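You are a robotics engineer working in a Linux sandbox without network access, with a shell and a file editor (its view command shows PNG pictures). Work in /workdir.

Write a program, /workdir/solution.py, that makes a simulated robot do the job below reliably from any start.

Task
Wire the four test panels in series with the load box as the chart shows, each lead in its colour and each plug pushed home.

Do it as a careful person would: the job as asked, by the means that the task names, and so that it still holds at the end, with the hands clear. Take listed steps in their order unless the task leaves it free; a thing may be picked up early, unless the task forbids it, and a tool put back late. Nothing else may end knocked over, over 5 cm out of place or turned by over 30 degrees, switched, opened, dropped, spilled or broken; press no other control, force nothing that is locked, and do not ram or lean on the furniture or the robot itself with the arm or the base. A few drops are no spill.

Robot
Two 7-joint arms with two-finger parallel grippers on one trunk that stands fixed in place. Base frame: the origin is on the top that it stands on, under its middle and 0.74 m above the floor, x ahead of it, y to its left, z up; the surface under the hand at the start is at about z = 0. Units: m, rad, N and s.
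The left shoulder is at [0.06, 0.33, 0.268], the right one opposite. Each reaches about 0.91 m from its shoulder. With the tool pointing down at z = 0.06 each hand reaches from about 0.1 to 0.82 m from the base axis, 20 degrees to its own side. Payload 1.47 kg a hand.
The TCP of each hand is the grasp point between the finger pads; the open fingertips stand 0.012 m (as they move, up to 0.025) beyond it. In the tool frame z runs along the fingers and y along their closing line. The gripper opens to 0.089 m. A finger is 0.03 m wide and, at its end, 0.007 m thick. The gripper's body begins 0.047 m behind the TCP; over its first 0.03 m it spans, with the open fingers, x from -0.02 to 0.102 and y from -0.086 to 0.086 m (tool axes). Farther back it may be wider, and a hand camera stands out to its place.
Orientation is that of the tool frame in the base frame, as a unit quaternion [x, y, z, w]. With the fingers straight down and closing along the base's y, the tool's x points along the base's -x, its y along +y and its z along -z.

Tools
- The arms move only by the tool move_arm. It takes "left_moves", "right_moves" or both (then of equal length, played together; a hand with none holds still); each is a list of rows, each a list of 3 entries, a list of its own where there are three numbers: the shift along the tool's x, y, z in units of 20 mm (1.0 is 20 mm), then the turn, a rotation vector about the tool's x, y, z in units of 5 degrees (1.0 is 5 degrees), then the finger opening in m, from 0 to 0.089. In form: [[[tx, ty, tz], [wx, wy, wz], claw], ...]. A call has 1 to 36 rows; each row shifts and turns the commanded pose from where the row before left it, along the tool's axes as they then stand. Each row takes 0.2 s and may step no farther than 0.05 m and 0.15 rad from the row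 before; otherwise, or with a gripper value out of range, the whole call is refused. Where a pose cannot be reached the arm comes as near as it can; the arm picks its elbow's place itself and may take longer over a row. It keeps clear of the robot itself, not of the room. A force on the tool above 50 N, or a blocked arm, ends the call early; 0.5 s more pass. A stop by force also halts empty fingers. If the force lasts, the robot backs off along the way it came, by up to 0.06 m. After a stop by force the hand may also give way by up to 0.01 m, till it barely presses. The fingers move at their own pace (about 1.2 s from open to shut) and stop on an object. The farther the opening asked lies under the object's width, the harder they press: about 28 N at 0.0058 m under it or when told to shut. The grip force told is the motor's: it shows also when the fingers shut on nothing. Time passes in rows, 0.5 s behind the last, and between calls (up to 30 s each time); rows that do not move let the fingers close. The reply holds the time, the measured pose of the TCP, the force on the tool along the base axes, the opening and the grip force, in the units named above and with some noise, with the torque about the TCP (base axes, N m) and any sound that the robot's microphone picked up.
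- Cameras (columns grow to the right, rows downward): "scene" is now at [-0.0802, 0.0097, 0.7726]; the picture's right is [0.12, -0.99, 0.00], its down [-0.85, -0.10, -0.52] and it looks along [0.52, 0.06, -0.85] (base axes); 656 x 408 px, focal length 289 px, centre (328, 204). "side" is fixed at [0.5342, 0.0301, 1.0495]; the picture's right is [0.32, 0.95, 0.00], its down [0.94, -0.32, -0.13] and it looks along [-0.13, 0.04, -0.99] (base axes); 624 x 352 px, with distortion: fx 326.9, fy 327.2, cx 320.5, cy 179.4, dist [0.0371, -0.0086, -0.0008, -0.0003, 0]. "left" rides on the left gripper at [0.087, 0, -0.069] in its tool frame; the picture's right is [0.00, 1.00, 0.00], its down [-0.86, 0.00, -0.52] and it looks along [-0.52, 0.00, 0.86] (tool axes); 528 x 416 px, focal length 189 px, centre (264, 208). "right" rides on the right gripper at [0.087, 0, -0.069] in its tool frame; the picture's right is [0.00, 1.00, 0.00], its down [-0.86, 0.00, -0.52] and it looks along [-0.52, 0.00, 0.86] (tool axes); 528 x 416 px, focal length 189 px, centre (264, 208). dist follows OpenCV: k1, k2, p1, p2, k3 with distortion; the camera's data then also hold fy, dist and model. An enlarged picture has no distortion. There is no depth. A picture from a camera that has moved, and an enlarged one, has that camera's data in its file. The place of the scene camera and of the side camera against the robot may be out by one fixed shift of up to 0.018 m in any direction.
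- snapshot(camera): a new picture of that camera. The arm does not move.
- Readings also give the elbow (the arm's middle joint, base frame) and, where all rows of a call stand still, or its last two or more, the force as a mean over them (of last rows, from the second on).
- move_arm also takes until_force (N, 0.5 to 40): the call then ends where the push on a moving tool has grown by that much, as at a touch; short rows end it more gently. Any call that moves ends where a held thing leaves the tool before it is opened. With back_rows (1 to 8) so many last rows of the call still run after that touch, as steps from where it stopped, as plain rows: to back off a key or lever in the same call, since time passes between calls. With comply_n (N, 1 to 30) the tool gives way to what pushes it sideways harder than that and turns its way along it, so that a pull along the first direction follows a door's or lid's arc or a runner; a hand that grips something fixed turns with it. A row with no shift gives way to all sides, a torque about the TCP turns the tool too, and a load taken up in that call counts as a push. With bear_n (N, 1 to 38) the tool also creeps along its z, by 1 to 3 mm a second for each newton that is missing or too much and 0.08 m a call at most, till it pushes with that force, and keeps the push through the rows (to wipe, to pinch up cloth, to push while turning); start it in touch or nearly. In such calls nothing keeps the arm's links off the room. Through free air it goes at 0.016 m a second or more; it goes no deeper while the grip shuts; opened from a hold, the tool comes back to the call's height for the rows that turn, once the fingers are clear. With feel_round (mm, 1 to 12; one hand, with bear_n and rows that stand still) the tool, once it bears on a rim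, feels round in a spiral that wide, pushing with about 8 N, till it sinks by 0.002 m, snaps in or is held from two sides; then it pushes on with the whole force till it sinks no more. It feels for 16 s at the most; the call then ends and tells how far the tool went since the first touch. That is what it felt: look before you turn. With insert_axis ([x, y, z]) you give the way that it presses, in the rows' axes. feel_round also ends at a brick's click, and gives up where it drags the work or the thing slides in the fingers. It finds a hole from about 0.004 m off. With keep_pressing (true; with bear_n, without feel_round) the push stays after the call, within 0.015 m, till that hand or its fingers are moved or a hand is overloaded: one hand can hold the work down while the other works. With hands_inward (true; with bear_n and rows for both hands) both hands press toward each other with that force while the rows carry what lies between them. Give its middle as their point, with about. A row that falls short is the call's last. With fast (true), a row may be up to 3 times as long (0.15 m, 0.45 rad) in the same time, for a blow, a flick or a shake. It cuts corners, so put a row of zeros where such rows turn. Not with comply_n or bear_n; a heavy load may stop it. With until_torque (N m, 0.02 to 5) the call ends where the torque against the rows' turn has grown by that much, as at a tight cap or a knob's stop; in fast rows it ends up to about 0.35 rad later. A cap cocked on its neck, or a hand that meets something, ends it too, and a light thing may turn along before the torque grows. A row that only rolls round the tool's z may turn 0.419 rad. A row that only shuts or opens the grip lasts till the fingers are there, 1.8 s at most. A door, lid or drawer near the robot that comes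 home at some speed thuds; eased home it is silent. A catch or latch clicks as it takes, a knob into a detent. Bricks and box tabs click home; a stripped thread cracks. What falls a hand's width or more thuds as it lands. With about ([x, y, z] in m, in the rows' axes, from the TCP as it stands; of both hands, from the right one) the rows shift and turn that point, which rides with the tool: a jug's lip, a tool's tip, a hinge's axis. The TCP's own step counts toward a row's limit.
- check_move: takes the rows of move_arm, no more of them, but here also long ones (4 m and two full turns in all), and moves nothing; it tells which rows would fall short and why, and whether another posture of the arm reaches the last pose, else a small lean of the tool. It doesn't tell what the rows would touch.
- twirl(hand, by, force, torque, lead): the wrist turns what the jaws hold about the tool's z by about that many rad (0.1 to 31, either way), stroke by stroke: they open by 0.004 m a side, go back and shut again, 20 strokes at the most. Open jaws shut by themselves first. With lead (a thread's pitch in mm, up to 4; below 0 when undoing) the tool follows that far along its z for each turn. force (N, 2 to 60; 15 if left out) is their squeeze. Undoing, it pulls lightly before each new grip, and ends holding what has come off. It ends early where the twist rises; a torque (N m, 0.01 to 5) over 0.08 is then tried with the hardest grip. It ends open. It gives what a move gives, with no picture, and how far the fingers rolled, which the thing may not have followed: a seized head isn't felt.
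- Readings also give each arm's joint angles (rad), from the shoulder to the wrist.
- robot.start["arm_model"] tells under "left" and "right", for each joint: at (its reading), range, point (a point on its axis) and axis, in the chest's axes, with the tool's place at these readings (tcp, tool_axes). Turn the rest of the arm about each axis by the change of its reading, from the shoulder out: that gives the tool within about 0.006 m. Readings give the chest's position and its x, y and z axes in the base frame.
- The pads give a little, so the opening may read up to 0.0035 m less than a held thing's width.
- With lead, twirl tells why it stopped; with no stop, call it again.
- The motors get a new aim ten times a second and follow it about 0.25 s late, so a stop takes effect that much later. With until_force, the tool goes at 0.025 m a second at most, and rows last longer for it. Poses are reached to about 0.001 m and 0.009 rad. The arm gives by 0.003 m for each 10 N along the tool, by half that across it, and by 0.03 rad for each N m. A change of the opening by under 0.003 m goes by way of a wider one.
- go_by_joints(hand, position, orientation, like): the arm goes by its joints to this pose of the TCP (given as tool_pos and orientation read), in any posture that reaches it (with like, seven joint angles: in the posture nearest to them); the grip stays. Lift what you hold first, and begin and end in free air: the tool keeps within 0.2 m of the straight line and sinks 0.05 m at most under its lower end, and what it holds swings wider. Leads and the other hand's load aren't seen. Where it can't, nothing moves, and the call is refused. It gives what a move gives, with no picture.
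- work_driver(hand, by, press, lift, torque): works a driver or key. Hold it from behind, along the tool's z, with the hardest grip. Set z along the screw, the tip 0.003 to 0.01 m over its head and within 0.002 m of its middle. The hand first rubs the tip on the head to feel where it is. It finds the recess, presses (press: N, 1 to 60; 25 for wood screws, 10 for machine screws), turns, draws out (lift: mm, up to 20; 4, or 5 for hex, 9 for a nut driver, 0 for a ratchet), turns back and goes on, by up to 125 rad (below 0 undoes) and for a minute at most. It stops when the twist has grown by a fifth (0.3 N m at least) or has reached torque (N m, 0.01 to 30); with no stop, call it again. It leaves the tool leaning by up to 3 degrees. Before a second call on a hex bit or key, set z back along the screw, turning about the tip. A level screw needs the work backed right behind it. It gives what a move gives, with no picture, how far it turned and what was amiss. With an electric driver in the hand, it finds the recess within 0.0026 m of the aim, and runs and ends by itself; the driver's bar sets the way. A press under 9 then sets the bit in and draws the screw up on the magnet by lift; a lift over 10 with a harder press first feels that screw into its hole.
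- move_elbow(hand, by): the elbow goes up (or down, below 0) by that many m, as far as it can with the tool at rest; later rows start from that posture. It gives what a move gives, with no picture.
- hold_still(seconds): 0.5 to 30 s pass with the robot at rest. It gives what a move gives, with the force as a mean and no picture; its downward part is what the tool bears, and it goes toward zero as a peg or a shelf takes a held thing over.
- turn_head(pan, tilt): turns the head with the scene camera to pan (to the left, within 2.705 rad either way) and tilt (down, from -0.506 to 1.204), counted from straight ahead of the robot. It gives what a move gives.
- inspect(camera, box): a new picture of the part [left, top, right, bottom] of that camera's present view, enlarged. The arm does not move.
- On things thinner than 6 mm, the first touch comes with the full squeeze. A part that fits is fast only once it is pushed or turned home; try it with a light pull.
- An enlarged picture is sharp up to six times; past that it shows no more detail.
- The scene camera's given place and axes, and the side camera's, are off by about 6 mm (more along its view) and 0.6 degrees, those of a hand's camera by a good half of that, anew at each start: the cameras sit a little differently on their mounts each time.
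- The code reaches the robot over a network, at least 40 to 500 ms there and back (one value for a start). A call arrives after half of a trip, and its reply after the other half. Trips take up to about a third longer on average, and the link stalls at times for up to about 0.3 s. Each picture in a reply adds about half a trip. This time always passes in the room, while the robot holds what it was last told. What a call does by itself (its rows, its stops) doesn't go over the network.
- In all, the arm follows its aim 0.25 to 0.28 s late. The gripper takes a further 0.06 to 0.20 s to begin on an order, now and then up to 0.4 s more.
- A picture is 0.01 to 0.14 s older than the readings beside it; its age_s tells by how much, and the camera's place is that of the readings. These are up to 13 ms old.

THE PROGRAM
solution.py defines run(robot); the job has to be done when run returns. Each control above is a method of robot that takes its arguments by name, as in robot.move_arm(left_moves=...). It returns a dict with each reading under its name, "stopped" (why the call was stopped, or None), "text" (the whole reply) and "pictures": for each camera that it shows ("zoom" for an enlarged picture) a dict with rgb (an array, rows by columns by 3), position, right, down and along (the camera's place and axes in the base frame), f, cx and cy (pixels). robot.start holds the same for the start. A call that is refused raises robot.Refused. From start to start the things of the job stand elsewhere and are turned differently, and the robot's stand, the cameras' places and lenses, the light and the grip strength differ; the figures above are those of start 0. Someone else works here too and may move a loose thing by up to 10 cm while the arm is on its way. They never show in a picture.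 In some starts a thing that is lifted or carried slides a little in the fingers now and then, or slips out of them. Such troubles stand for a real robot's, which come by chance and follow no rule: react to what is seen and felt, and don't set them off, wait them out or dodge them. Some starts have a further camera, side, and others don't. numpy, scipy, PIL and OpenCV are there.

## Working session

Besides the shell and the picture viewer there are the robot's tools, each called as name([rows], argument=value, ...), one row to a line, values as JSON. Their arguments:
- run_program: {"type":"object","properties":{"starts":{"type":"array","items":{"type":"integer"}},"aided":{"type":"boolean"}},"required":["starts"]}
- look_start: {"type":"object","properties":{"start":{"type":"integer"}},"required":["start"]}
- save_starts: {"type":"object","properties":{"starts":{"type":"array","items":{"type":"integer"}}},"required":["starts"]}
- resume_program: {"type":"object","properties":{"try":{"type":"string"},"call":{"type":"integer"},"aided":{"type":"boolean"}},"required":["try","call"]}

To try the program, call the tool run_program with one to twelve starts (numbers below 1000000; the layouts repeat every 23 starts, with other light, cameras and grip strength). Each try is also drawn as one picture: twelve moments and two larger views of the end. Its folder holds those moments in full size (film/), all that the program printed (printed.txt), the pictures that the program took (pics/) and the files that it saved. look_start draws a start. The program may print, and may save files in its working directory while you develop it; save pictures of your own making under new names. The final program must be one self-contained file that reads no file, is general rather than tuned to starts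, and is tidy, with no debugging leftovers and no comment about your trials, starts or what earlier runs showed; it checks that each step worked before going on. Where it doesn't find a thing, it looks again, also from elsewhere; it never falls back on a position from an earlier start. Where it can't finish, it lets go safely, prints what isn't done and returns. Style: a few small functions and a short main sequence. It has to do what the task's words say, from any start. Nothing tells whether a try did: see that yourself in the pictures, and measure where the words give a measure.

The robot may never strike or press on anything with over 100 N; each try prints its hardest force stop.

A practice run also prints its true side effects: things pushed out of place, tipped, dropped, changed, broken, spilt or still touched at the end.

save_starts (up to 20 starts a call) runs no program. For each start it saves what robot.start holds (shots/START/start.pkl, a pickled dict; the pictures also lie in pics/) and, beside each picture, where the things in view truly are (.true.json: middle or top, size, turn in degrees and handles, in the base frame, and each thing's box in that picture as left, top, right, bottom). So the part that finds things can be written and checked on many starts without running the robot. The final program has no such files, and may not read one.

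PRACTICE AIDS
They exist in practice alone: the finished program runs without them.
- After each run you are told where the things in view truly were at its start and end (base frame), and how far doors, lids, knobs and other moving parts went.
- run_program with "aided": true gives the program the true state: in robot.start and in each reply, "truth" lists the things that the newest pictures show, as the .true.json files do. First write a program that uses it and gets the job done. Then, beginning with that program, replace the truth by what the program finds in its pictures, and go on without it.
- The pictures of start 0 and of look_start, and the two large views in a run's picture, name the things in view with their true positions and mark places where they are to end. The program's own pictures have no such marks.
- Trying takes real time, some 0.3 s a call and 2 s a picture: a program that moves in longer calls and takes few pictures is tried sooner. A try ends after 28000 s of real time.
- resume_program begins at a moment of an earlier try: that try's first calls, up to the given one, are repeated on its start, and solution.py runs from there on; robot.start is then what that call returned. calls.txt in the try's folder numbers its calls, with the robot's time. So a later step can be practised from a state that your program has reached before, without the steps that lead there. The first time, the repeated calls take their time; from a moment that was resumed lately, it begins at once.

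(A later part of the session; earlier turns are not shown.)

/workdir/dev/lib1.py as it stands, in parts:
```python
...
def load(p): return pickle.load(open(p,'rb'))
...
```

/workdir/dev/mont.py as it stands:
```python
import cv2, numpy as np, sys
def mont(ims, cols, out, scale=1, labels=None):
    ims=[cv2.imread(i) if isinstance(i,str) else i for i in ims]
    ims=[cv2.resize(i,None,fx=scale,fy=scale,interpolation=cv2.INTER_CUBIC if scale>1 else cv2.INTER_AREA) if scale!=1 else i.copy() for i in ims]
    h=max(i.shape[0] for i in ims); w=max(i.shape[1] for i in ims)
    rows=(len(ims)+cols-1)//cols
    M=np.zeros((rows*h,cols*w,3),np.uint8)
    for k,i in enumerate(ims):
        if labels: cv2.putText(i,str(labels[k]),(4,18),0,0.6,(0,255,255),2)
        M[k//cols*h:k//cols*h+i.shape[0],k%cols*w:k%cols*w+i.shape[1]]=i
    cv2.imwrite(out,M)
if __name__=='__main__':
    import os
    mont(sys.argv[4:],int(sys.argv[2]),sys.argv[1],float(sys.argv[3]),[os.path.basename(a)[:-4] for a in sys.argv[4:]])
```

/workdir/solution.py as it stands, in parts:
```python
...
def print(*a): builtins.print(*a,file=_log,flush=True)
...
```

```bash
cd /workdir; mkdir -p src; cat > src/p0_head.py <<'E'
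"""Wires four test panels in series with the load box, as the chart shows."""
import itertools
from dataclasses import dataclass

import cv2
import numpy as np
from scipy import ndimage, sparse
from scipy.optimize import least_squares
from scipy.sparse.csgraph import dijkstra
from scipy.spatial import cKDTree
from scipy.spatial.transform import Rotation

# The boxes, in m. Their ten sockets are numbered from the left: A+, A-, B+, B-, LOAD+, ...
BOX_PITCH, BOX_WIDTH, BOX_HEIGHT = 0.14, 0.112, 0.06
SOCKET_GAP, SOCKET_Z, DISC_RADIUS = 0.06, 0.035, 0.014

# A plug, in m. Its place is the middle of its square body.
PLUG_SIDE, PLUG_BODY, PLUG_PIN, PLUG_BOOT = 0.013, 0.028, 0.014, 0.010

# The robot, in m.
SHOULDER = np.array([0.06, 0.33, 0.268])
CAMERA_IN_TOOL = np.array([0.087, 0.0, -0.069])
FINGER_REACH, FINGER_HALF_WIDTH, FINGER_THICKNESS = 0.0253, 0.015, 0.007
AJAR = 0.025
UP = np.array([0.0, 0.0, 1.0])


class Trouble(Exception):
    """A step did not work out."""


def heading(yaw):
    return np.array([np.cos(yaw), np.sin(yaw), 0.0])


def at_height(point, z):
    return np.array([point[0], point[1], z])


def wrap(angle):
    return (angle + np.pi) % (2 * np.pi) - np.pi


def tool_axes(yaw, lean=0.0):
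    """Fingers down with the camera on the side that yaw points to; lean swings them that way."""
    return Rotation.from_euler("ZY", [yaw, -lean]).as_matrix() @ np.diag([1.0, -1.0, -1.0])


E
cat > src/p1_arm.py <<'E'
# ---------------------------------------------------------------- arms and cameras

class View:
    """A picture with its camera's place. mount corrects that: a shift and a turn in camera axes."""

    def __init__(self, picture, mount=np.zeros(6)):
        axes = np.column_stack([picture[key] for key in ("right", "down", "along")])
        self.picture = picture
        self.rgb = picture["rgb"]
        self.origin = picture["position"] + axes @ mount[:3]
        self.axes = axes @ Rotation.from_rotvec(mount[3:]).as_matrix()
        self.focal = picture["f"]
        self.centre = np.array([picture["cx"], picture["cy"]]) - 0.5

    def project(self, points):
        local = (points - self.origin) @ self.axes
        return self.centre + self.focal * local[..., :2] / np.maximum(local[..., 2:], 1e-3)

    def sees(self, points):
        pixels = self.project(points)
        return np.all((pixels >= 0) & (pixels <= np.array(self.rgb.shape[1::-1]) - 1), axis=-1)

    def colours(self, grid):
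        """The colours at a two-dimensional array of points."""
        pixels = self.project(grid).astype(np.float32)
        return cv2.remap(self.rgb.astype(np.float32), pixels, None, cv2.INTER_LINEAR,
                         borderMode=cv2.BORDER_REPLICATE)

    def at_level(self, points, z):
        """Where the sight lines through these points pass the height z."""
        rays = points - self.origin
        return self.origin + rays * (z - self.origin[2]) / rays[..., 2:]


def take_picture(robot, camera, box=None):
    if box is None:
        return robot.snapshot(camera=camera)["pictures"][camera]
    return robot.inspect(camera=camera, box=[int(round(edge)) for edge in box])["pictures"]["zoom"]


def box_around(view, points, most=6.0):
    """The smallest part of a full view, in its proportions, that holds these points."""
    size = np.array(view.rgb.shape[1::-1])
    pixels = np.clip(view.project(np.atleast_2d(points)), 0, size)
    half = size * np.clip(np.max(np.ptp(pixels, axis=0) / size), 1 / most, 1) / 2
    middle = np.clip((pixels.min(axis=0) + pixels.max(axis=0)) / 2, half, size - half)
    return np.r_[middle - half, middle + half]


class Arm:
    """One arm with its hand camera, moved by poses in the base frame."""

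    def __init__(self, robot, name):
        self.robot, self.name = robot, name
        self.side = 1 if name == "left" else -1
        self.shoulder = SHOULDER * [1, self.side, 1]
        self.reply = robot.start
        self.claw = AJAR
        self.mount = np.zeros(6)
        self.parked = False

    def read(self, what):
        return np.array(self.reply[f"{self.name}_{what}"])

    @property
    def position(self):
        return self.read("tool_pos")

    @property
    def axes(self):
        return Rotation.from_quat(self.read("orientation")).as_matrix()

    def send(self, rows, **options):
        self.parked = False
        for first in range(0, len(rows), 36):
            self.reply = self.robot.move_arm(**{f"{self.name}_moves": rows[first:first + 36]}, **options)
            if self.reply["stopped"]:
                return False
        return True

    def move(self, *poses, step=0.03, **options):
        """Goes straight from pose to pose, each a place and axes. Tells whether nothing stopped it."""
        place, axes, rows = self.position, self.axes, []
        for goal, goal_axes in poses:
            turn = Rotation.from_matrix(axes.T @ goal_axes).as_rotvec()
            count = int(max(np.linalg.norm(goal - place) / step, np.linalg.norm(turn) / 0.12)) + 1
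            for _ in range(count):
                shift = axes.T @ (goal - place) / count
                rows.append([(shift / 0.02).tolist(), (np.degrees(turn) / count / 5).tolist(), self.claw])
                axes = axes @ Rotation.from_rotvec(turn / count).as_matrix()
            place = goal
        return self.send(rows, **options)

    def rest(self, rows=1, **options):
        return self.send([[[0, 0, 0], [0, 0, 0], self.claw]] * rows, **options)

    def set_claw(self, opening):
        self.claw = opening
        self.rest()

    def posture(self, place, yaw, lean):
        """Joint angles near those that give this pose with the elbow straight up."""
        wrist = place - 0.247 * tool_axes(yaw, lean)[:, 2] - self.shoulder
        bearing = np.arctan2(wrist[1], wrist[0])
        out, high = np.hypot(*wrist[:2]) - 0.076, wrist[2]
        upper, fore, span = 0.2977, 0.3512, np.hypot(out, high)
        bend = np.arccos(np.clip((upper ** 2 + span ** 2 - fore ** 2) / (2 * upper * span), -1, 1))
        upper_tilt = np.arctan2(out, high) - bend
        fore_tilt = np.arctan2(out - upper * np.sin(upper_tilt), high - upper * np.cos(upper_tilt))
        second, fourth = upper_tilt - 0.1773, fore_tilt + 0.2225
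        return [-self.side * bearing, second, 0.0, fourth - second, 0.0, np.pi - fourth,
                self.side * (yaw - bearing)]

    def swing(self, place, yaw=0.0, lean=0.0):
        """Takes the empty hand through free air, ending elbow up and so clear of the walls."""
        self.parked = False
        self.reply = self.robot.go_by_joints(
            hand=self.name, position=[float(v) for v in place],
            orientation=Rotation.from_matrix(tool_axes(yaw, lean)).as_quat().tolist(),
            like=[float(v) for v in self.posture(place, yaw, lean)])
        if self.reply["stopped"]:
            raise Trouble(f"the {self.name} arm was stopped on its way")

    def rise(self, height):
        if self.position[2] < height - 0.005:
            self.move((at_height(self.position, height), self.axes))

    def park(self):
        if not self.parked:
            self.rise(0.16)
            self.swing(np.array([0.34, 0.42 * self.side, 0.36]))
            self.parked = True

    def look(self, box=None):
        return View(take_picture(self.robot, self.name, box), self.mount)


E
cat > dev/wrap.py <<'E'


# ---- development wrapper (not part of the final program)
import pickle as _pk, time as _tm, traceback as _tb
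_LOG = open('log.txt', 'w')
def log(*a):
    with np.printoptions(precision=4, suppress=True, linewidth=250):
        print(*a, file=_LOG, flush=True)
class _Spy:
    def __init__(s, r):
        s._r = r; s.start = r.start; s.Refused = r.Refused; s.n = 0; s.last = r.start; s.truth = r.start.get('truth'); s.t0 = _tm.time()
    def __getattr__(s, name):
        f = getattr(s._r, name)
        def g(**kw):
            s.n += 1
            who = '>'.join(x.name for x in _tb.extract_stack()[:-1] if x.name not in ('send', 'take_picture', '<listcomp>'))
            who = who.split('run>')[-1]
            try: r = f(**kw)
            except Exception as e:
                log(s.n, who, name, 'REFUSED', e); raise
            if r.get('truth'): s.truth = r['truth']
            if name in ('snapshot', 'inspect'):
                P = dict(list(r['pictures'].values())[0]); rgb = P.pop('rgb')
                P.update(png=cv2.imencode('.png', rgb)[1], who=who, kw=kw, truth=r.get('truth'), read={k: v for k, v in s.last.items() if k.startswith(('left', 'right'))})
                _pk.dump(P, open(f'c{s.n:04d}.pkl', 'wb')); log(s.n, who, name, kw)
            elif name == 'check_move': log(s.n, who, r['text'][-300:].replace('\n', '|'))
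            else:
                s.last = r
                h = kw.get('hand') or ('left' if 'left_moves' in kw else 'right')
                extra = [l[:90] for l in r['text'].split('\n') if not l.startswith(('t:', 'left_', 'right_', 'chest', 'head', 'left joints', 'right joints', 'truth'))]
                A = Rotation.from_quat(r[h + '_orientation']).as_matrix()
                log(s.n, who, h[0].upper(), f"t={r['t']}", r[h + '_tool_pos'], f"yaw {np.degrees(np.arctan2(A[1,0],A[0,0])):.1f} F", r[h + '_force'], 'w', r[h + '_width'], 'ey', r[h + '_elbow'][1], {k: v for k, v in kw.items() if k in ('until_force', 'bear_n', 'feel_round')} or '', extra or '')
            return r
        return g
_run = run
def run(robot):
    global SPY
    SPY = _Spy(robot)
    try: _run(SPY)
    finally: log('real', round(_tm.time() - SPY.t0), 'cpu', round(_tm.process_time()))
E
cat > dev/main_collect.py <<'E'
def redness(rgb):
    return (rgb[..., 0] - rgb[..., 1]) / (rgb[..., 0] + rgb[..., 1] + 20)
def find_row(view):
    x, y = np.meshgrid(np.arange(0.3, 0.7, 0.004), np.arange(-0.3, 0.3, 0.004))
    middle = np.stack([x, y, np.full_like(x, SOCKET_Z)], axis=-1)
    red = np.clip((redness(cv2.GaussianBlur(view.rgb.astype('f4'),(0,0),1.0))-0.08)/0.25,0,1)
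    best = (-1, None, None)
    for yaw in np.radians(np.arange(-25, 26)):
        score = 0
        for box in range(-2, 3):
            disc = middle + box * BOX_PITCH * heading(yaw + np.pi / 2)
            for p in (disc, disc + 0.017 * heading(yaw) + 0.025 * UP):
                score = score + cv2.remap(red, view.project(p).astype('f4'), None, 1) / 10
        k = np.unravel_index(score.argmax(), score.shape)
        if score[k] > best[0]: best = (score[k], middle[k], yaw)
    return best
def run(robot):
    arms = [Arm(robot, 'left'), Arm(robot, 'right')]
    for a in arms: a.park(); a.set_claw(AJAR)
    robot.turn_head(pan=0.0, tilt=0.75)
    full = View(take_picture(robot, 'scene'))
    v = View(take_picture(robot, 'scene', box_around(full, np.array([[0.35,0.5,0],[0.35,-0.5,0],[0.65,0,0.05]]))))
    sc, mid, yaw = find_row(v); log('row', sc, mid, yaw)
    take_picture(robot, 'scene', box_around(full, mid+np.array([[0.25,0.36,0.1],[0.25,-0.42,0.1],[0.25,0.36,0.45],[0.25,-0.42,0.45]])))
    discs = np.array([mid + (2-k) * BOX_PITCH * heading(yaw + np.pi / 2) for k in range(5)])
    for a in arms:
        for tyaw, lean, back, out, z in [(90,0,0.16,0.25,0.28),(90,0,0.10,0.14,0.20),(0,35,0.11,-0.03,0.24),(-90,30,0.12,0.12,0.22),(-90,0,0.16,-0.03,0.28)]:
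            tyaw, lean = np.radians([tyaw*a.side, lean])
            eye = at_height(mid + [-back, out*a.side, 0], z)
            try: a.swing(eye - tool_axes(tyaw, lean) @ CAMERA_IN_TOOL, tyaw, lean)
            except robot.Refused: continue
            f = a.look()
            for d in discs:
                u, w = f.project(d)
                if 15 < u < 513 and 15 < w < 300: a.look(box_around(f, d, 4))
        for y in ([0.25, 0] if a.side>0 else [-0.25]):
            a.swing(at_height(mid + [-0.107, y-0.03, 0], 0.36))
            a.look(); a.look([33,62,264,244]); a.look([264,62,495,244])
        a.park()
E
cat src/p0_head.py src/p1_arm.py dev/main_collect.py dev/wrap.py > solution.py
```

```text
(no output)
```

run_program(starts=[0,1,3,10], aided=true)

```text
start 0: the program ran to its end; ended at 59 s after 70 calls; force stops 0; side effects: none; picture: runs/008_start0/film.png
truly, at the start (base frame, m): red lead middle [0.327, 0.492, 0.003]; red plug middle [0.457, 0.488, 0.007], turned -119.0 degrees; red plug middle [0.399, 0.383, 0.007], turned -119.0 degrees; blue lead middle [0.246, 0.163, 0.003]; blue plug middle [0.377, 0.165, 0.007], turned -116.0 degrees; blue plug middle [0.324, 0.058, 0.007], turned -116.0 degrees; blue lead middle [0.292, 0.078, 0.004]; blue plug middle [0.416, 0.111, 0.007], turned -101.0 degrees; blue plug middle [0.394, -0.006, 0.007], turned -103.0 degrees; blue lead middle [0.236, -0.16, 0.003]; blue plug middle [0.346, -0.08, 0.007], turned -78.0 degrees; blue plug middle [0.357, -0.2, 0.007], turned -84.0 degrees; black lead middle [0.253, -0.163, 0.005]; black plug middle [0.379, -0.155, 0.007], turned -113.0 degrees; black plug middle [0.34, -0.263, 0.007], turned -115.0 degrees
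truly, at the end (base frame, m): red lead middle [0.327, 0.492, 0.003]; red plug middle [0.457, 0.488, 0.007], turned -119.0 degrees; red plug middle [0.399, 0.383, 0.007], turned -119.0 degrees; blue lead middle [0.246, 0.163, 0.003]; blue plug middle [0.377, 0.165, 0.007], turned -116.0 degrees; blue plug middle [0.324, 0.058, 0.007], turned -116.0 degrees; blue lead middle [0.292, 0.078, 0.004]; blue plug middle [0.416, 0.111, 0.007], turned -101.0 degrees; blue plug middle [0.394, -0.006, 0.007], turned -103.0 degrees; blue lead middle [0.236, -0.16, 0.003]; blue plug middle [0.346, -0.08, 0.007], turned -78.0 degrees; blue plug middle [0.357, -0.2, 0.007], turned -84.0 degrees; black lead middle [0.253, -0.163, 0.005]; black plug middle [0.379, -0.155, 0.007], turned -113.0 degrees; black plug middle [0.34, -0.263, 0.007], turned -115.0 degrees; corner guard middle [0.346, -0.671, 0.015], turned -70.0 degrees

start 1: the program ran to its end; ended at 62 s after 70 calls; force stops 0; side effects: none; picture: runs/008_start1/film.png
truly, at the start (base frame, m): red lead middle [0.243, 0.34, 0.003]; red plug middle [0.33, 0.438, 0.007], turned -69.0 degrees; red plug middle [0.373, 0.326, 0.007], turned -69.0 degrees; blue lead middle [0.214, 0.124, 0.003]; blue plug middle [0.332, 0.179, 0.007], turned -92.0 degrees; blue plug middle [0.327, 0.059, 0.007], turned -91.0 degrees; blue lead middle [0.279, 0.028, 0.003]; blue plug middle [0.394, 0.089, 0.007], turned -89.0 degrees; blue plug middle [0.396, -0.031, 0.007], turned -89.0 degrees; blue lead middle [0.243, -0.18, 0.003]; blue plug middle [0.332, -0.084, 0.007], turned -73.0 degrees; blue plug middle [0.372, -0.197, 0.007], turned -70.0 degrees; black lead middle [0.169, -0.183, 0.003]; black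 plug middle [0.286, -0.136, 0.007], turned -96.0 degrees; black plug middle [0.283, -0.252, 0.007], turned -95.0 degrees
truly, at the end (base frame, m): red lead middle [0.243, 0.34, 0.003]; red plug middle [0.33, 0.438, 0.007], turned -69.0 degrees; red plug middle [0.373, 0.326, 0.007], turned -69.0 degrees; blue lead middle [0.214, 0.124, 0.003]; blue plug middle [0.332, 0.179, 0.007], turned -92.0 degrees; blue plug middle [0.327, 0.059, 0.007], turned -91.0 degrees; blue lead middle [0.279, 0.028, 0.003]; blue plug middle [0.394, 0.089, 0.007], turned -89.0 degrees; blue plug middle [0.396, -0.031, 0.007], turned -89.0 degrees; blue lead middle [0.243, -0.18, 0.003]; blue plug middle [0.332, -0.084, 0.007], turned -73.0 degrees; blue plug middle [0.372, -0.197, 0.007], turned -70.0 degrees; black lead middle [0.169, -0.183, 0.003]; black plug middle [0.286, -0.136, 0.007], turned -96.0 degrees; black plug middle [0.283, -0.252, 0.007], turned -95.0 degrees; corner guard middle [0.346, -0.671, 0.015], turned -70.0 degrees

start 3: the program ran to its end; ended at 64 s after 70 calls; force stops 0; side effects: none; picture: runs/008_start3/film.png
truly, at the start (base frame, m): red lead middle [0.221, 0.354, 0.003]; red plug middle [0.334, 0.419, 0.007], turned -87.0 degrees; red plug middle [0.34, 0.299, 0.007], turned -87.0 degrees; blue lead middle [0.185, 0.085, 0.004]; blue plug middle [0.302, 0.152, 0.007], turned -90.0 degrees; blue plug middle [0.297, -0.003, 0.007], turned -102.0 degrees; blue lead middle [0.257, -0.018, 0.003]; blue plug middle [0.348, 0.073, 0.007], turned -74.0 degrees; blue plug middle [0.387, -0.042, 0.007], turned -74.0 degrees; blue lead middle [0.223, -0.12, 0.004]; blue plug middle [0.307, -0.019, 0.007], turned -67.0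 degrees; blue plug middle [0.353, -0.13, 0.007], turned -67.0 degrees; black lead middle [0.273, -0.279, 0.003]; black plug middle [0.403, -0.291, 0.007], turned -123.0 degrees; black plug middle [0.338, -0.392, 0.007], turned -123.0 degrees
truly, at the end (base frame, m): red lead middle [0.221, 0.354, 0.003]; red plug middle [0.334, 0.419, 0.007], turned -87.0 degrees; red plug middle [0.34, 0.299, 0.007], turned -87.0 degrees; blue lead middle [0.185, 0.085, 0.004]; blue plug middle [0.302, 0.152, 0.007], turned -90.0 degrees; blue plug middle [0.297, -0.003, 0.007], turned -102.0 degrees; blue lead middle [0.257, -0.018, 0.003]; blue plug middle [0.348, 0.073, 0.007], turned -74.0 degrees; blue plug middle [0.387, -0.042, 0.007], turned -74.0 degrees; blue lead middle [0.223, -0.12, 0.004]; blue plug middle [0.307, -0.019, 0.007], turned -67.0 degrees; blue plug middle [0.353, -0.13, 0.007], turned -67.0 degrees; black lead middle [0.273, -0.279, 0.003]; black plug middle [0.403, -0.291, 0.007], turned -123.0 degrees; black plug middle [0.338, -0.392, 0.007], turned -123.0 degrees

start 10: the program ran to its end; ended at 71 s after 70 calls; force stops 0; side effects: none; picture: runs/008_start10/film.png
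truly, at the start (base frame, m): red lead middle [0.217, 0.466, 0.003]; red plug middle [0.338, 0.516, 0.007], turned -95.0 degrees; red plug middle [0.327, 0.396, 0.007], turned -95.0 degrees; blue lead middle [0.133, 0.186, 0.003]; blue plug middle [0.249, 0.248, 0.007], turned -89.0 degrees; blue plug middle [0.251, 0.128, 0.007], turned -89.0 degrees; blue lead middle [0.245, 0.125, 0.005]; blue plug middle [0.375, 0.156, 0.007], turned -110.0 degrees; blue plug middle [0.334, 0.044, 0.007], turned -110.0 degrees; blue lead middle [0.177, -0.041, 0.003]; blue plug middle [0.247, 0.07, 0.007], turned -60.0 degrees; blue plug middle [0.308, -0.034, 0.007], turned -60.0 degrees; black lead middle [0.241, -0.207, 0.003]; black plug middle [0.331, -0.113, 0.007], turned -71.0 degrees; black plug middle [0.37, -0.226, 0.007], turned -71.0 degrees
truly, at the end (base frame, m): red lead middle [0.217, 0.466, 0.003]; red plug middle [0.338, 0.516, 0.007], turned -95.0 degrees; red plug middle [0.327, 0.396, 0.007], turned -95.0 degrees; blue lead middle [0.133, 0.186, 0.003]; blue plug middle [0.249, 0.248, 0.007], turned -89.0 degrees; blue plug middle [0.251, 0.128, 0.007], turned -89.0 degrees; blue lead middle [0.245, 0.125, 0.005]; blue plug middle [0.375, 0.156, 0.007], turned -110.0 degrees; blue plug middle [0.334, 0.044, 0.007], turned -110.0 degrees; blue lead middle [0.177, -0.041, 0.003]; blue plug middle [0.247, 0.07, 0.007], turned -60.0 degrees; blue plug middle [0.308, -0.034, 0.007], turned -60.0 degrees; black lead middle [0.241, -0.207, 0.003]; black plug middle [0.331, -0.113, 0.007], turned -71.0 degrees; black plug middle [0.37, -0.226, 0.007], turned -71.0 degrees; corner guard middle [0.296, -0.621, 0.015], turned -70.0 degrees
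```

```bash
cd /workdir; ls runs; for r in runs/00[89]* runs/01*; do echo $r; grep -E "row|REFUSED|real|\['" $r/log.txt | cut -c1-250; done
```

```text
002_start1
004_start1
005_start1
006_start1
007_start1
008_start0
008_start1
008_start10
008_start3
runs/008_start0
row 0.944554 [0.484 0.076 0.035] 0.0
real 82 cpu 2
runs/008_start1
row 0.7888841 [0.484 0.084 0.035] 0.0
real 85 cpu 2
runs/008_start10
row 0.8543533 [0.412 0.124 0.035] 0.0
real 93 cpu 2
runs/008_start3
row 0.8364851 [0.484 0.012 0.035] 0.0
real 88 cpu 2
runs/01*grep: runs/01*/log.txt: No such file or directory
```

```bash
cd /workdir; cat > src/p2_row.py <<'E'
# ---------------------------------------------------------------- the boxes

class Row:
    """The ten sockets. A plug goes into one along its yaw."""

    def __init__(self, red_discs):
        along = red_discs[0] - red_discs[-1]
        self.yaw = np.arctan2(-along[0], along[1])
        self.inward, self.left = heading(self.yaw), heading(self.yaw + np.pi / 2)
        self.sockets = np.array([disc - gap * self.left for disc in red_discs for gap in (0, SOCKET_GAP)])
        self.middle = at_height(self.sockets.mean(axis=0), 0)

    def point(self, before, left, z=0.0):
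        return self.middle - before * self.inward + left * self.left + z * UP

    def distance(self, points):
        """How far these points are from the block of boxes, seen from above."""
        before = (self.middle - points) @ self.inward
        beside = np.abs((points - self.middle) @ self.left) - 2 * BOX_PITCH - BOX_WIDTH / 2
        return np.hypot(np.maximum(before, 0), np.maximum(beside, 0))


def redness(rgb):
    return (rgb[..., 0] - rgb[..., 1]) / (rgb[..., 0] + rgb[..., 1] + 20)


def red_disc_pixel(view, guess, row):
    """The middle of the red socket disc near guess, or None unless all of it shows."""
    across, up = np.meshgrid(np.arange(-0.04, 0.04, 0.00025), np.arange(-0.06, 0.06, 0.00025))
    grid = guess + across[..., None] * row.left + up[..., None] * UP
    colours = cv2.GaussianBlur(view.colours(grid), (0, 0), 1.5)
    red = (colours[..., 0] - colours[..., 1]) * view.sees(grid)
    mask = red > 0.6 * np.median(red[view.sees(grid)]) + 0.4 * np.percentile(red, 97)
    outlines, _ = cv2.findContours(mask.astype(np.uint8), cv2.RETR_EXTERNAL, cv2.CHAIN_APPROX_NONE)
    for outline in outlines:
        area = cv2.contourArea(outline)
        if not 0.6 < area * 0.00025 ** 2 / (np.pi * DISC_RADIUS ** 2) < 1.7:
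            continue
        (u, v), sizes, angle = cv2.fitEllipse(outline)
        oval = cv2.ellipse(np.zeros(mask.shape, np.uint8), ((u, v), sizes, angle), 1, -1) > 0
        blob = cv2.drawContours(np.zeros(mask.shape, np.uint8), [outline], 0, 1, -1) > 0
        if np.sum(oval ^ blob) < 0.045 * area and mask[blob].mean() > 0.87:
            return view.project(grid[0, 0] + 0.00025 * (u * row.left + v * UP))
    return None


def fit_discs(sightings, discs):
    """Fits the red discs and both camera mounts to sightings of (hand, box, picture, pixel)."""
    def misfit(values):
        places, mounts = values[:15].reshape(5, 3), values[15:].reshape(2, 6)
        seen = [(View(picture, mounts[hand]).project(places[box]) - pixel) / picture["f"] / 0.001
                for hand, box, picture, pixel in sightings]
        return np.r_[np.ravel(seen), (places[:, 2] - SOCKET_Z) / 0.0005,
                     np.ravel(mounts / np.repeat([0.01, 0.02], 3))]

    fit = least_squares(misfit, np.r_[np.ravel(discs), np.zeros(12)], loss="soft_l1", x_scale=0.001)
    return fit.x[:15].reshape(5, 3), fit.x[15:].reshape(2, 6), fit.fun[:2 * len(sightings)]


E
cat > dev/off.py <<'E'
import sys,glob,pickle,os; sys.path.insert(0,'/workdir/dev')
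from mont import mont
for _f in sorted(glob.glob('/workdir/src/p*.py')): exec(compile(open(_f).read(),_f,'exec'))
np.set_printoptions(precision=4,suppress=True,linewidth=200)
log=print
def ld(p):
    P=pickle.load(open(p,'rb')); P['rgb']=cv2.imdecode(P['png'],1); P['n']=int(os.path.basename(p)[1:5]); return P
def pics(run): return [ld(p) for p in sorted(glob.glob(f'/workdir/runs/{run}/c*.pkl'))]
def pic(run,n): return ld(f'/workdir/runs/{run}/c{n:04d}.pkl')
def bgr(P): return np.ascontiguousarray(P['rgb'][...,::-1])
def tplugs(P): return [(t['name'][:-5],np.array(t['centre']),t['yaw']+90,t['tilt']) for t in P['truth'] or [] if 'plug' in t['name']]
E
cat > dev/cal.py <<'E'
exec(open('dev/off.py').read())
for run,mid in [('008_start0',[.484,.076]),('008_start1',[.484,.084]),('008_start10',[.412,.124]),('008_start3',[.484,.012])]:
    discs=np.array([[mid[0],mid[1]+.14*(2-k),.035] for k in range(5)]); PP=pics(run)
    for mode in ('zoom','full'):
      D=discs; M=np.zeros((2,6))
      for it in range(2):
        row=Row(D); S=[]; tot=0
        for P in PP:
            cam=P['kw']['camera']
            if cam=='scene' or P['position'][2]>0.35 or (mode=='zoom')!=('box' in P['kw']): continue
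            h=int(cam=='right'); v=View(P,M[h])
            for k in range(5):
                if v.sees(D[k]) and (mode=='zoom' or v.project(D[k])[1]<300):
                    px=red_disc_pixel(v,D[k],row); tot+=1
                    if px is not None: S.append((h,k,P,px))
        D,M,r=fit_discs(S,D)
      print(run,mode,len(S),tot,'rms',np.sqrt(np.mean(r**2)).round(2),np.abs(r).max().round(1)); print(D.T.ravel()); print(M.ravel()*1000)
PP=pics('008_start10')
mont([bgr(P) for P in PP if 'box' not in P['kw'] or P['kw']['camera']=='scene'][1:9],4,'tmp/a.png',0.8)
E
python3 dev/cal.py
```

```text
008_start0 zoom 28 30 rms 0.99 2.8
[ 0.4681  0.4683  0.4681  0.468   0.4681  0.3473  0.2125  0.0774 -0.0582 -0.1935  0.0343  0.034   0.034   0.0341  0.0337]
[ 0.6226  1.4813  0.7602 -2.6336  6.6344 -1.3465 -0.1466  1.0888 -1.3226  1.8299  0.5024 -2.921 ]
008_start0 full 27 29 rms 1.01 3.1
[ 0.468   0.4682  0.468   0.4679  0.4678  0.3471  0.2124  0.0772 -0.0582 -0.1934  0.0348  0.0343  0.0339  0.034   0.0339]
[ 0.4088  1.2521  0.6501 -3.9481  7.3174 -0.0754 -0.2476  0.9912 -1.0358  1.4723  0.8497 -2.3761]
008_start1 zoom 28 31 rms 0.88 3.2
[ 0.468   0.4679  0.468   0.4678  0.4681  0.3472  0.2124  0.0773 -0.058  -0.1931  0.0342  0.0343  0.0339  0.034   0.0335]
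[ 1.9184  1.8859 -5.3691 -1.6493 -2.4202  2.4916 -0.8217  3.5675  0.3224  8.7781  1.2414  2.3926]
008_start1 full 27 31 rms 0.83 3.5
[ 0.468   0.4679  0.4679  0.4679  0.4682  0.3471  0.2123  0.0773 -0.0579 -0.193   0.0344  0.0343  0.0341  0.034   0.0334]
[ 1.9443  1.6029 -5.1976 -2.4583 -2.8262  2.7239 -0.5335  3.3474  0.4248  8.2989  0.6114  1.6582]
008_start10 zoom 28 30 rms 0.89 2.5
[ 0.4181  0.4179  0.4183  0.4182  0.4181  0.3961  0.2613  0.1264 -0.0087 -0.1434  0.0343  0.0345  0.0344  0.0348  0.0354]
[ 1.8547 -2.1447  4.6338  2.2503  0.8364 -6.7476 -0.027   0.5223  0.981  -6.3129  5.345  -3.6157]
008_start10 full 28 28 rms 1.02 3.5
[ 0.4179  0.4178  0.4182  0.4182  0.418   0.3959  0.2612  0.1263 -0.0086 -0.1433  0.0345  0.0347  0.0345  0.035   0.0356]
[ 1.9366 -2.0603  4.6315  2.3275  0.2128 -6.9086 -0.1889  0.3018  0.9461 -7.422   5.9356 -3.8085]
008_start3 zoom 29 31 rms 0.83 2.6
[ 0.4678  0.4676  0.4681  0.4684  0.4683  0.2966  0.1616  0.0271 -0.1079 -0.2427  0.0343  0.0347  0.0343  0.0338  0.0342]
[ 2.5185 -0.3134 -4.2199 -2.9969 -0.3564  1.483   2.5434 -1.3777  5.268  -2.6779 -2.3323  2.0136]
008_start3 full 26 31 rms 0.99 4.4
[ 0.4678  0.4678  0.468   0.4683  0.4684  0.2968  0.1616  0.027  -0.1077 -0.2424  0.0345  0.0347  0.0346  0.0343  0.0344]
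[ 1.925  -0.6486 -4.3788 -3.7072  1.3675  2.314   2.4514 -1.7582  5.1022 -4.6955 -1.6352  1.404 ]
```

View /workdir/tmp/a.png

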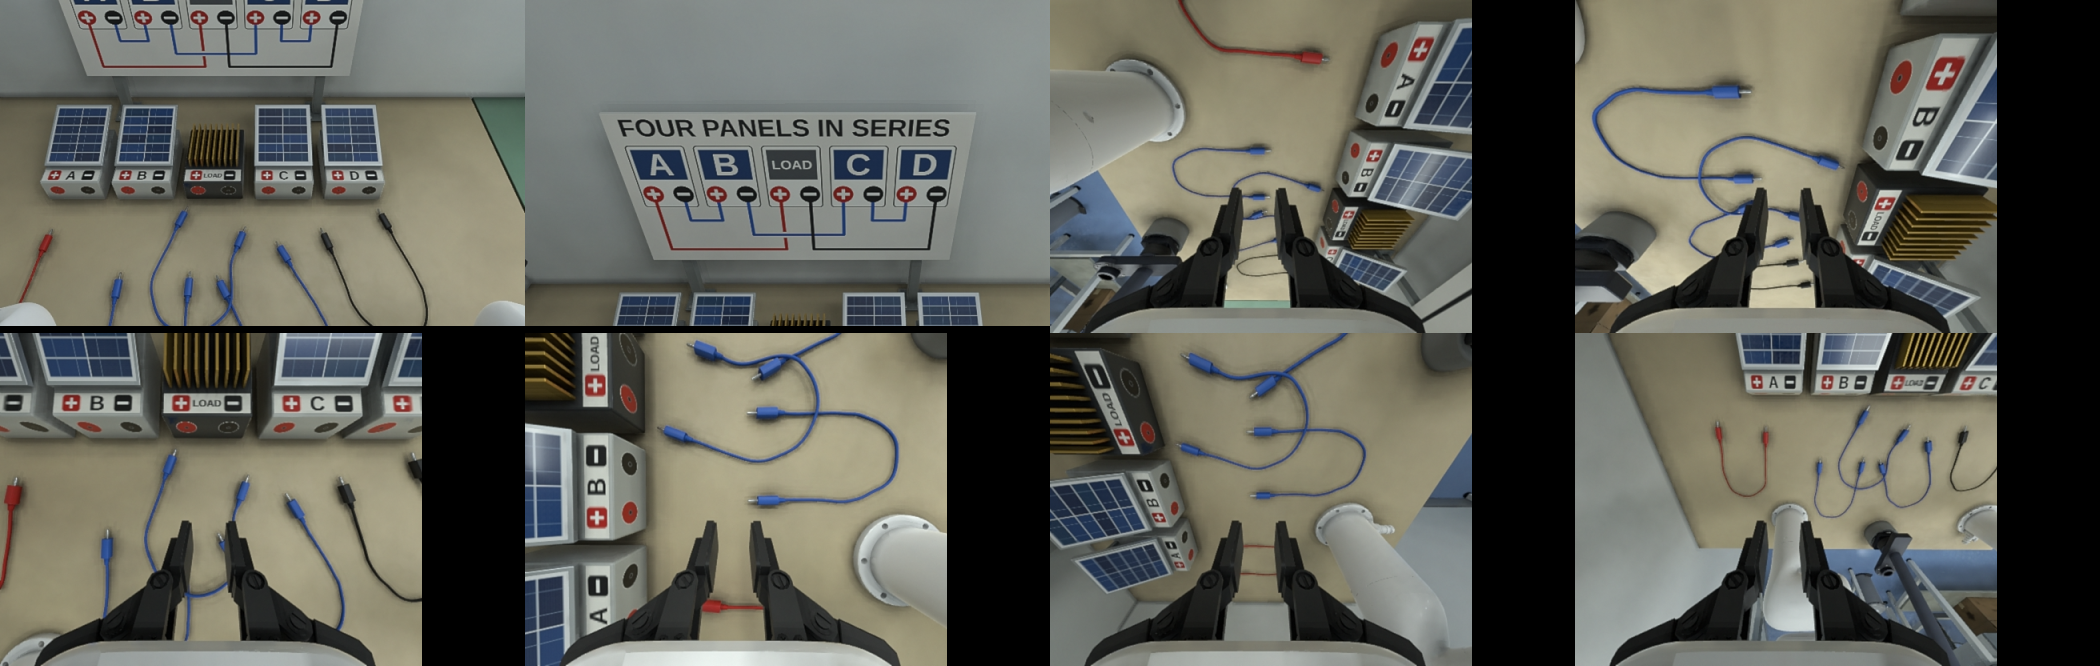

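```bash
cd /workdir; sed -i 's/BOX_HEIGHT = 0.14, 0.112, 0.06/BOX_HEIGHT = 0.135, 0.112, 0.06/; s/DISC_RADIUS = 0.06, 0.035, 0.014/DISC_RADIUS = 0.058, 0.034, 0.0135/' src/p0_head.py
cat > dev/m2.py <<'E'
exec(open('dev/off.py').read())
M=np.array([1.9184,1.8859,-5.3691,-1.6493,-2.4202,2.4916,-0.8217,3.5675,0.3224,8.7781,1.2414,2.3926]).reshape(2,6)/1000
def L(p): return pickle.load(open(p,'rb'))
def rect(v,o,a,b,na,nb,s=1e-4):
    A,B=np.meshgrid(np.arange(na)*s,np.arange(nb)*s)
    im=v.colours(np.array(o)+A[...,None]*np.array(a)+B[...,None]*np.array(b)).astype('u1')[...,::-1].copy()
    for i in range(0,na,50): cv2.line(im,(i,0),(i,10 if i%100 else 20),(0,255,0))
    for i in range(0,nb,50): cv2.line(im,(0,i),(10 if i%100 else 20,i),(0,255,0))
    return im
a=rect(View(L('runs/004_start1/p09.pkl'),M[1]),[.468,-.03,.07],[0,-1,0],[0,0,-1],600,400,2e-4)
b=rect(View(L('runs/007_start1/a3.pkl'),M[1]),[.42,-.173,.0405],[1,0,0],[0,-1,0],600,400)
P=L('runs/006_start1/a1.pkl'); T=np.array(P['read']['right_tool_pos']); d=heading(np.radians(20)); l=heading(np.radians(110))
c=rect(View(P,M[1]),at_height(T,.0065)+.02*l-0.01*d,d,-l,600,400)
ims=[a,b,c]
mont(ims,3,'tmp/a.png')
PP=[P for P in pics('008_start1') if P['position'][2]>0.35 and P['kw']['camera']!='scene' and 'box' in P['kw']]
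ims=[]
for k,y in ((2,.45),(4,.2)):
    P=dict(PP[k]); P['rgb']=np.hstack([PP[k]['rgb'],PP[k+1]['rgb']]); print(P['cx'],PP[k+1]['cx'],P['f'])
    ims.append(rect(View(P,M[k//4]),[.52,y,.0065],[0,-1,0],[-1,0,0],800,440,1e-3))
mont(ims,2,'tmp/b.png')
E
python3 dev/m2.py
```

```text
528.0 0.0 431.3
528.0 0.0 431.3
```

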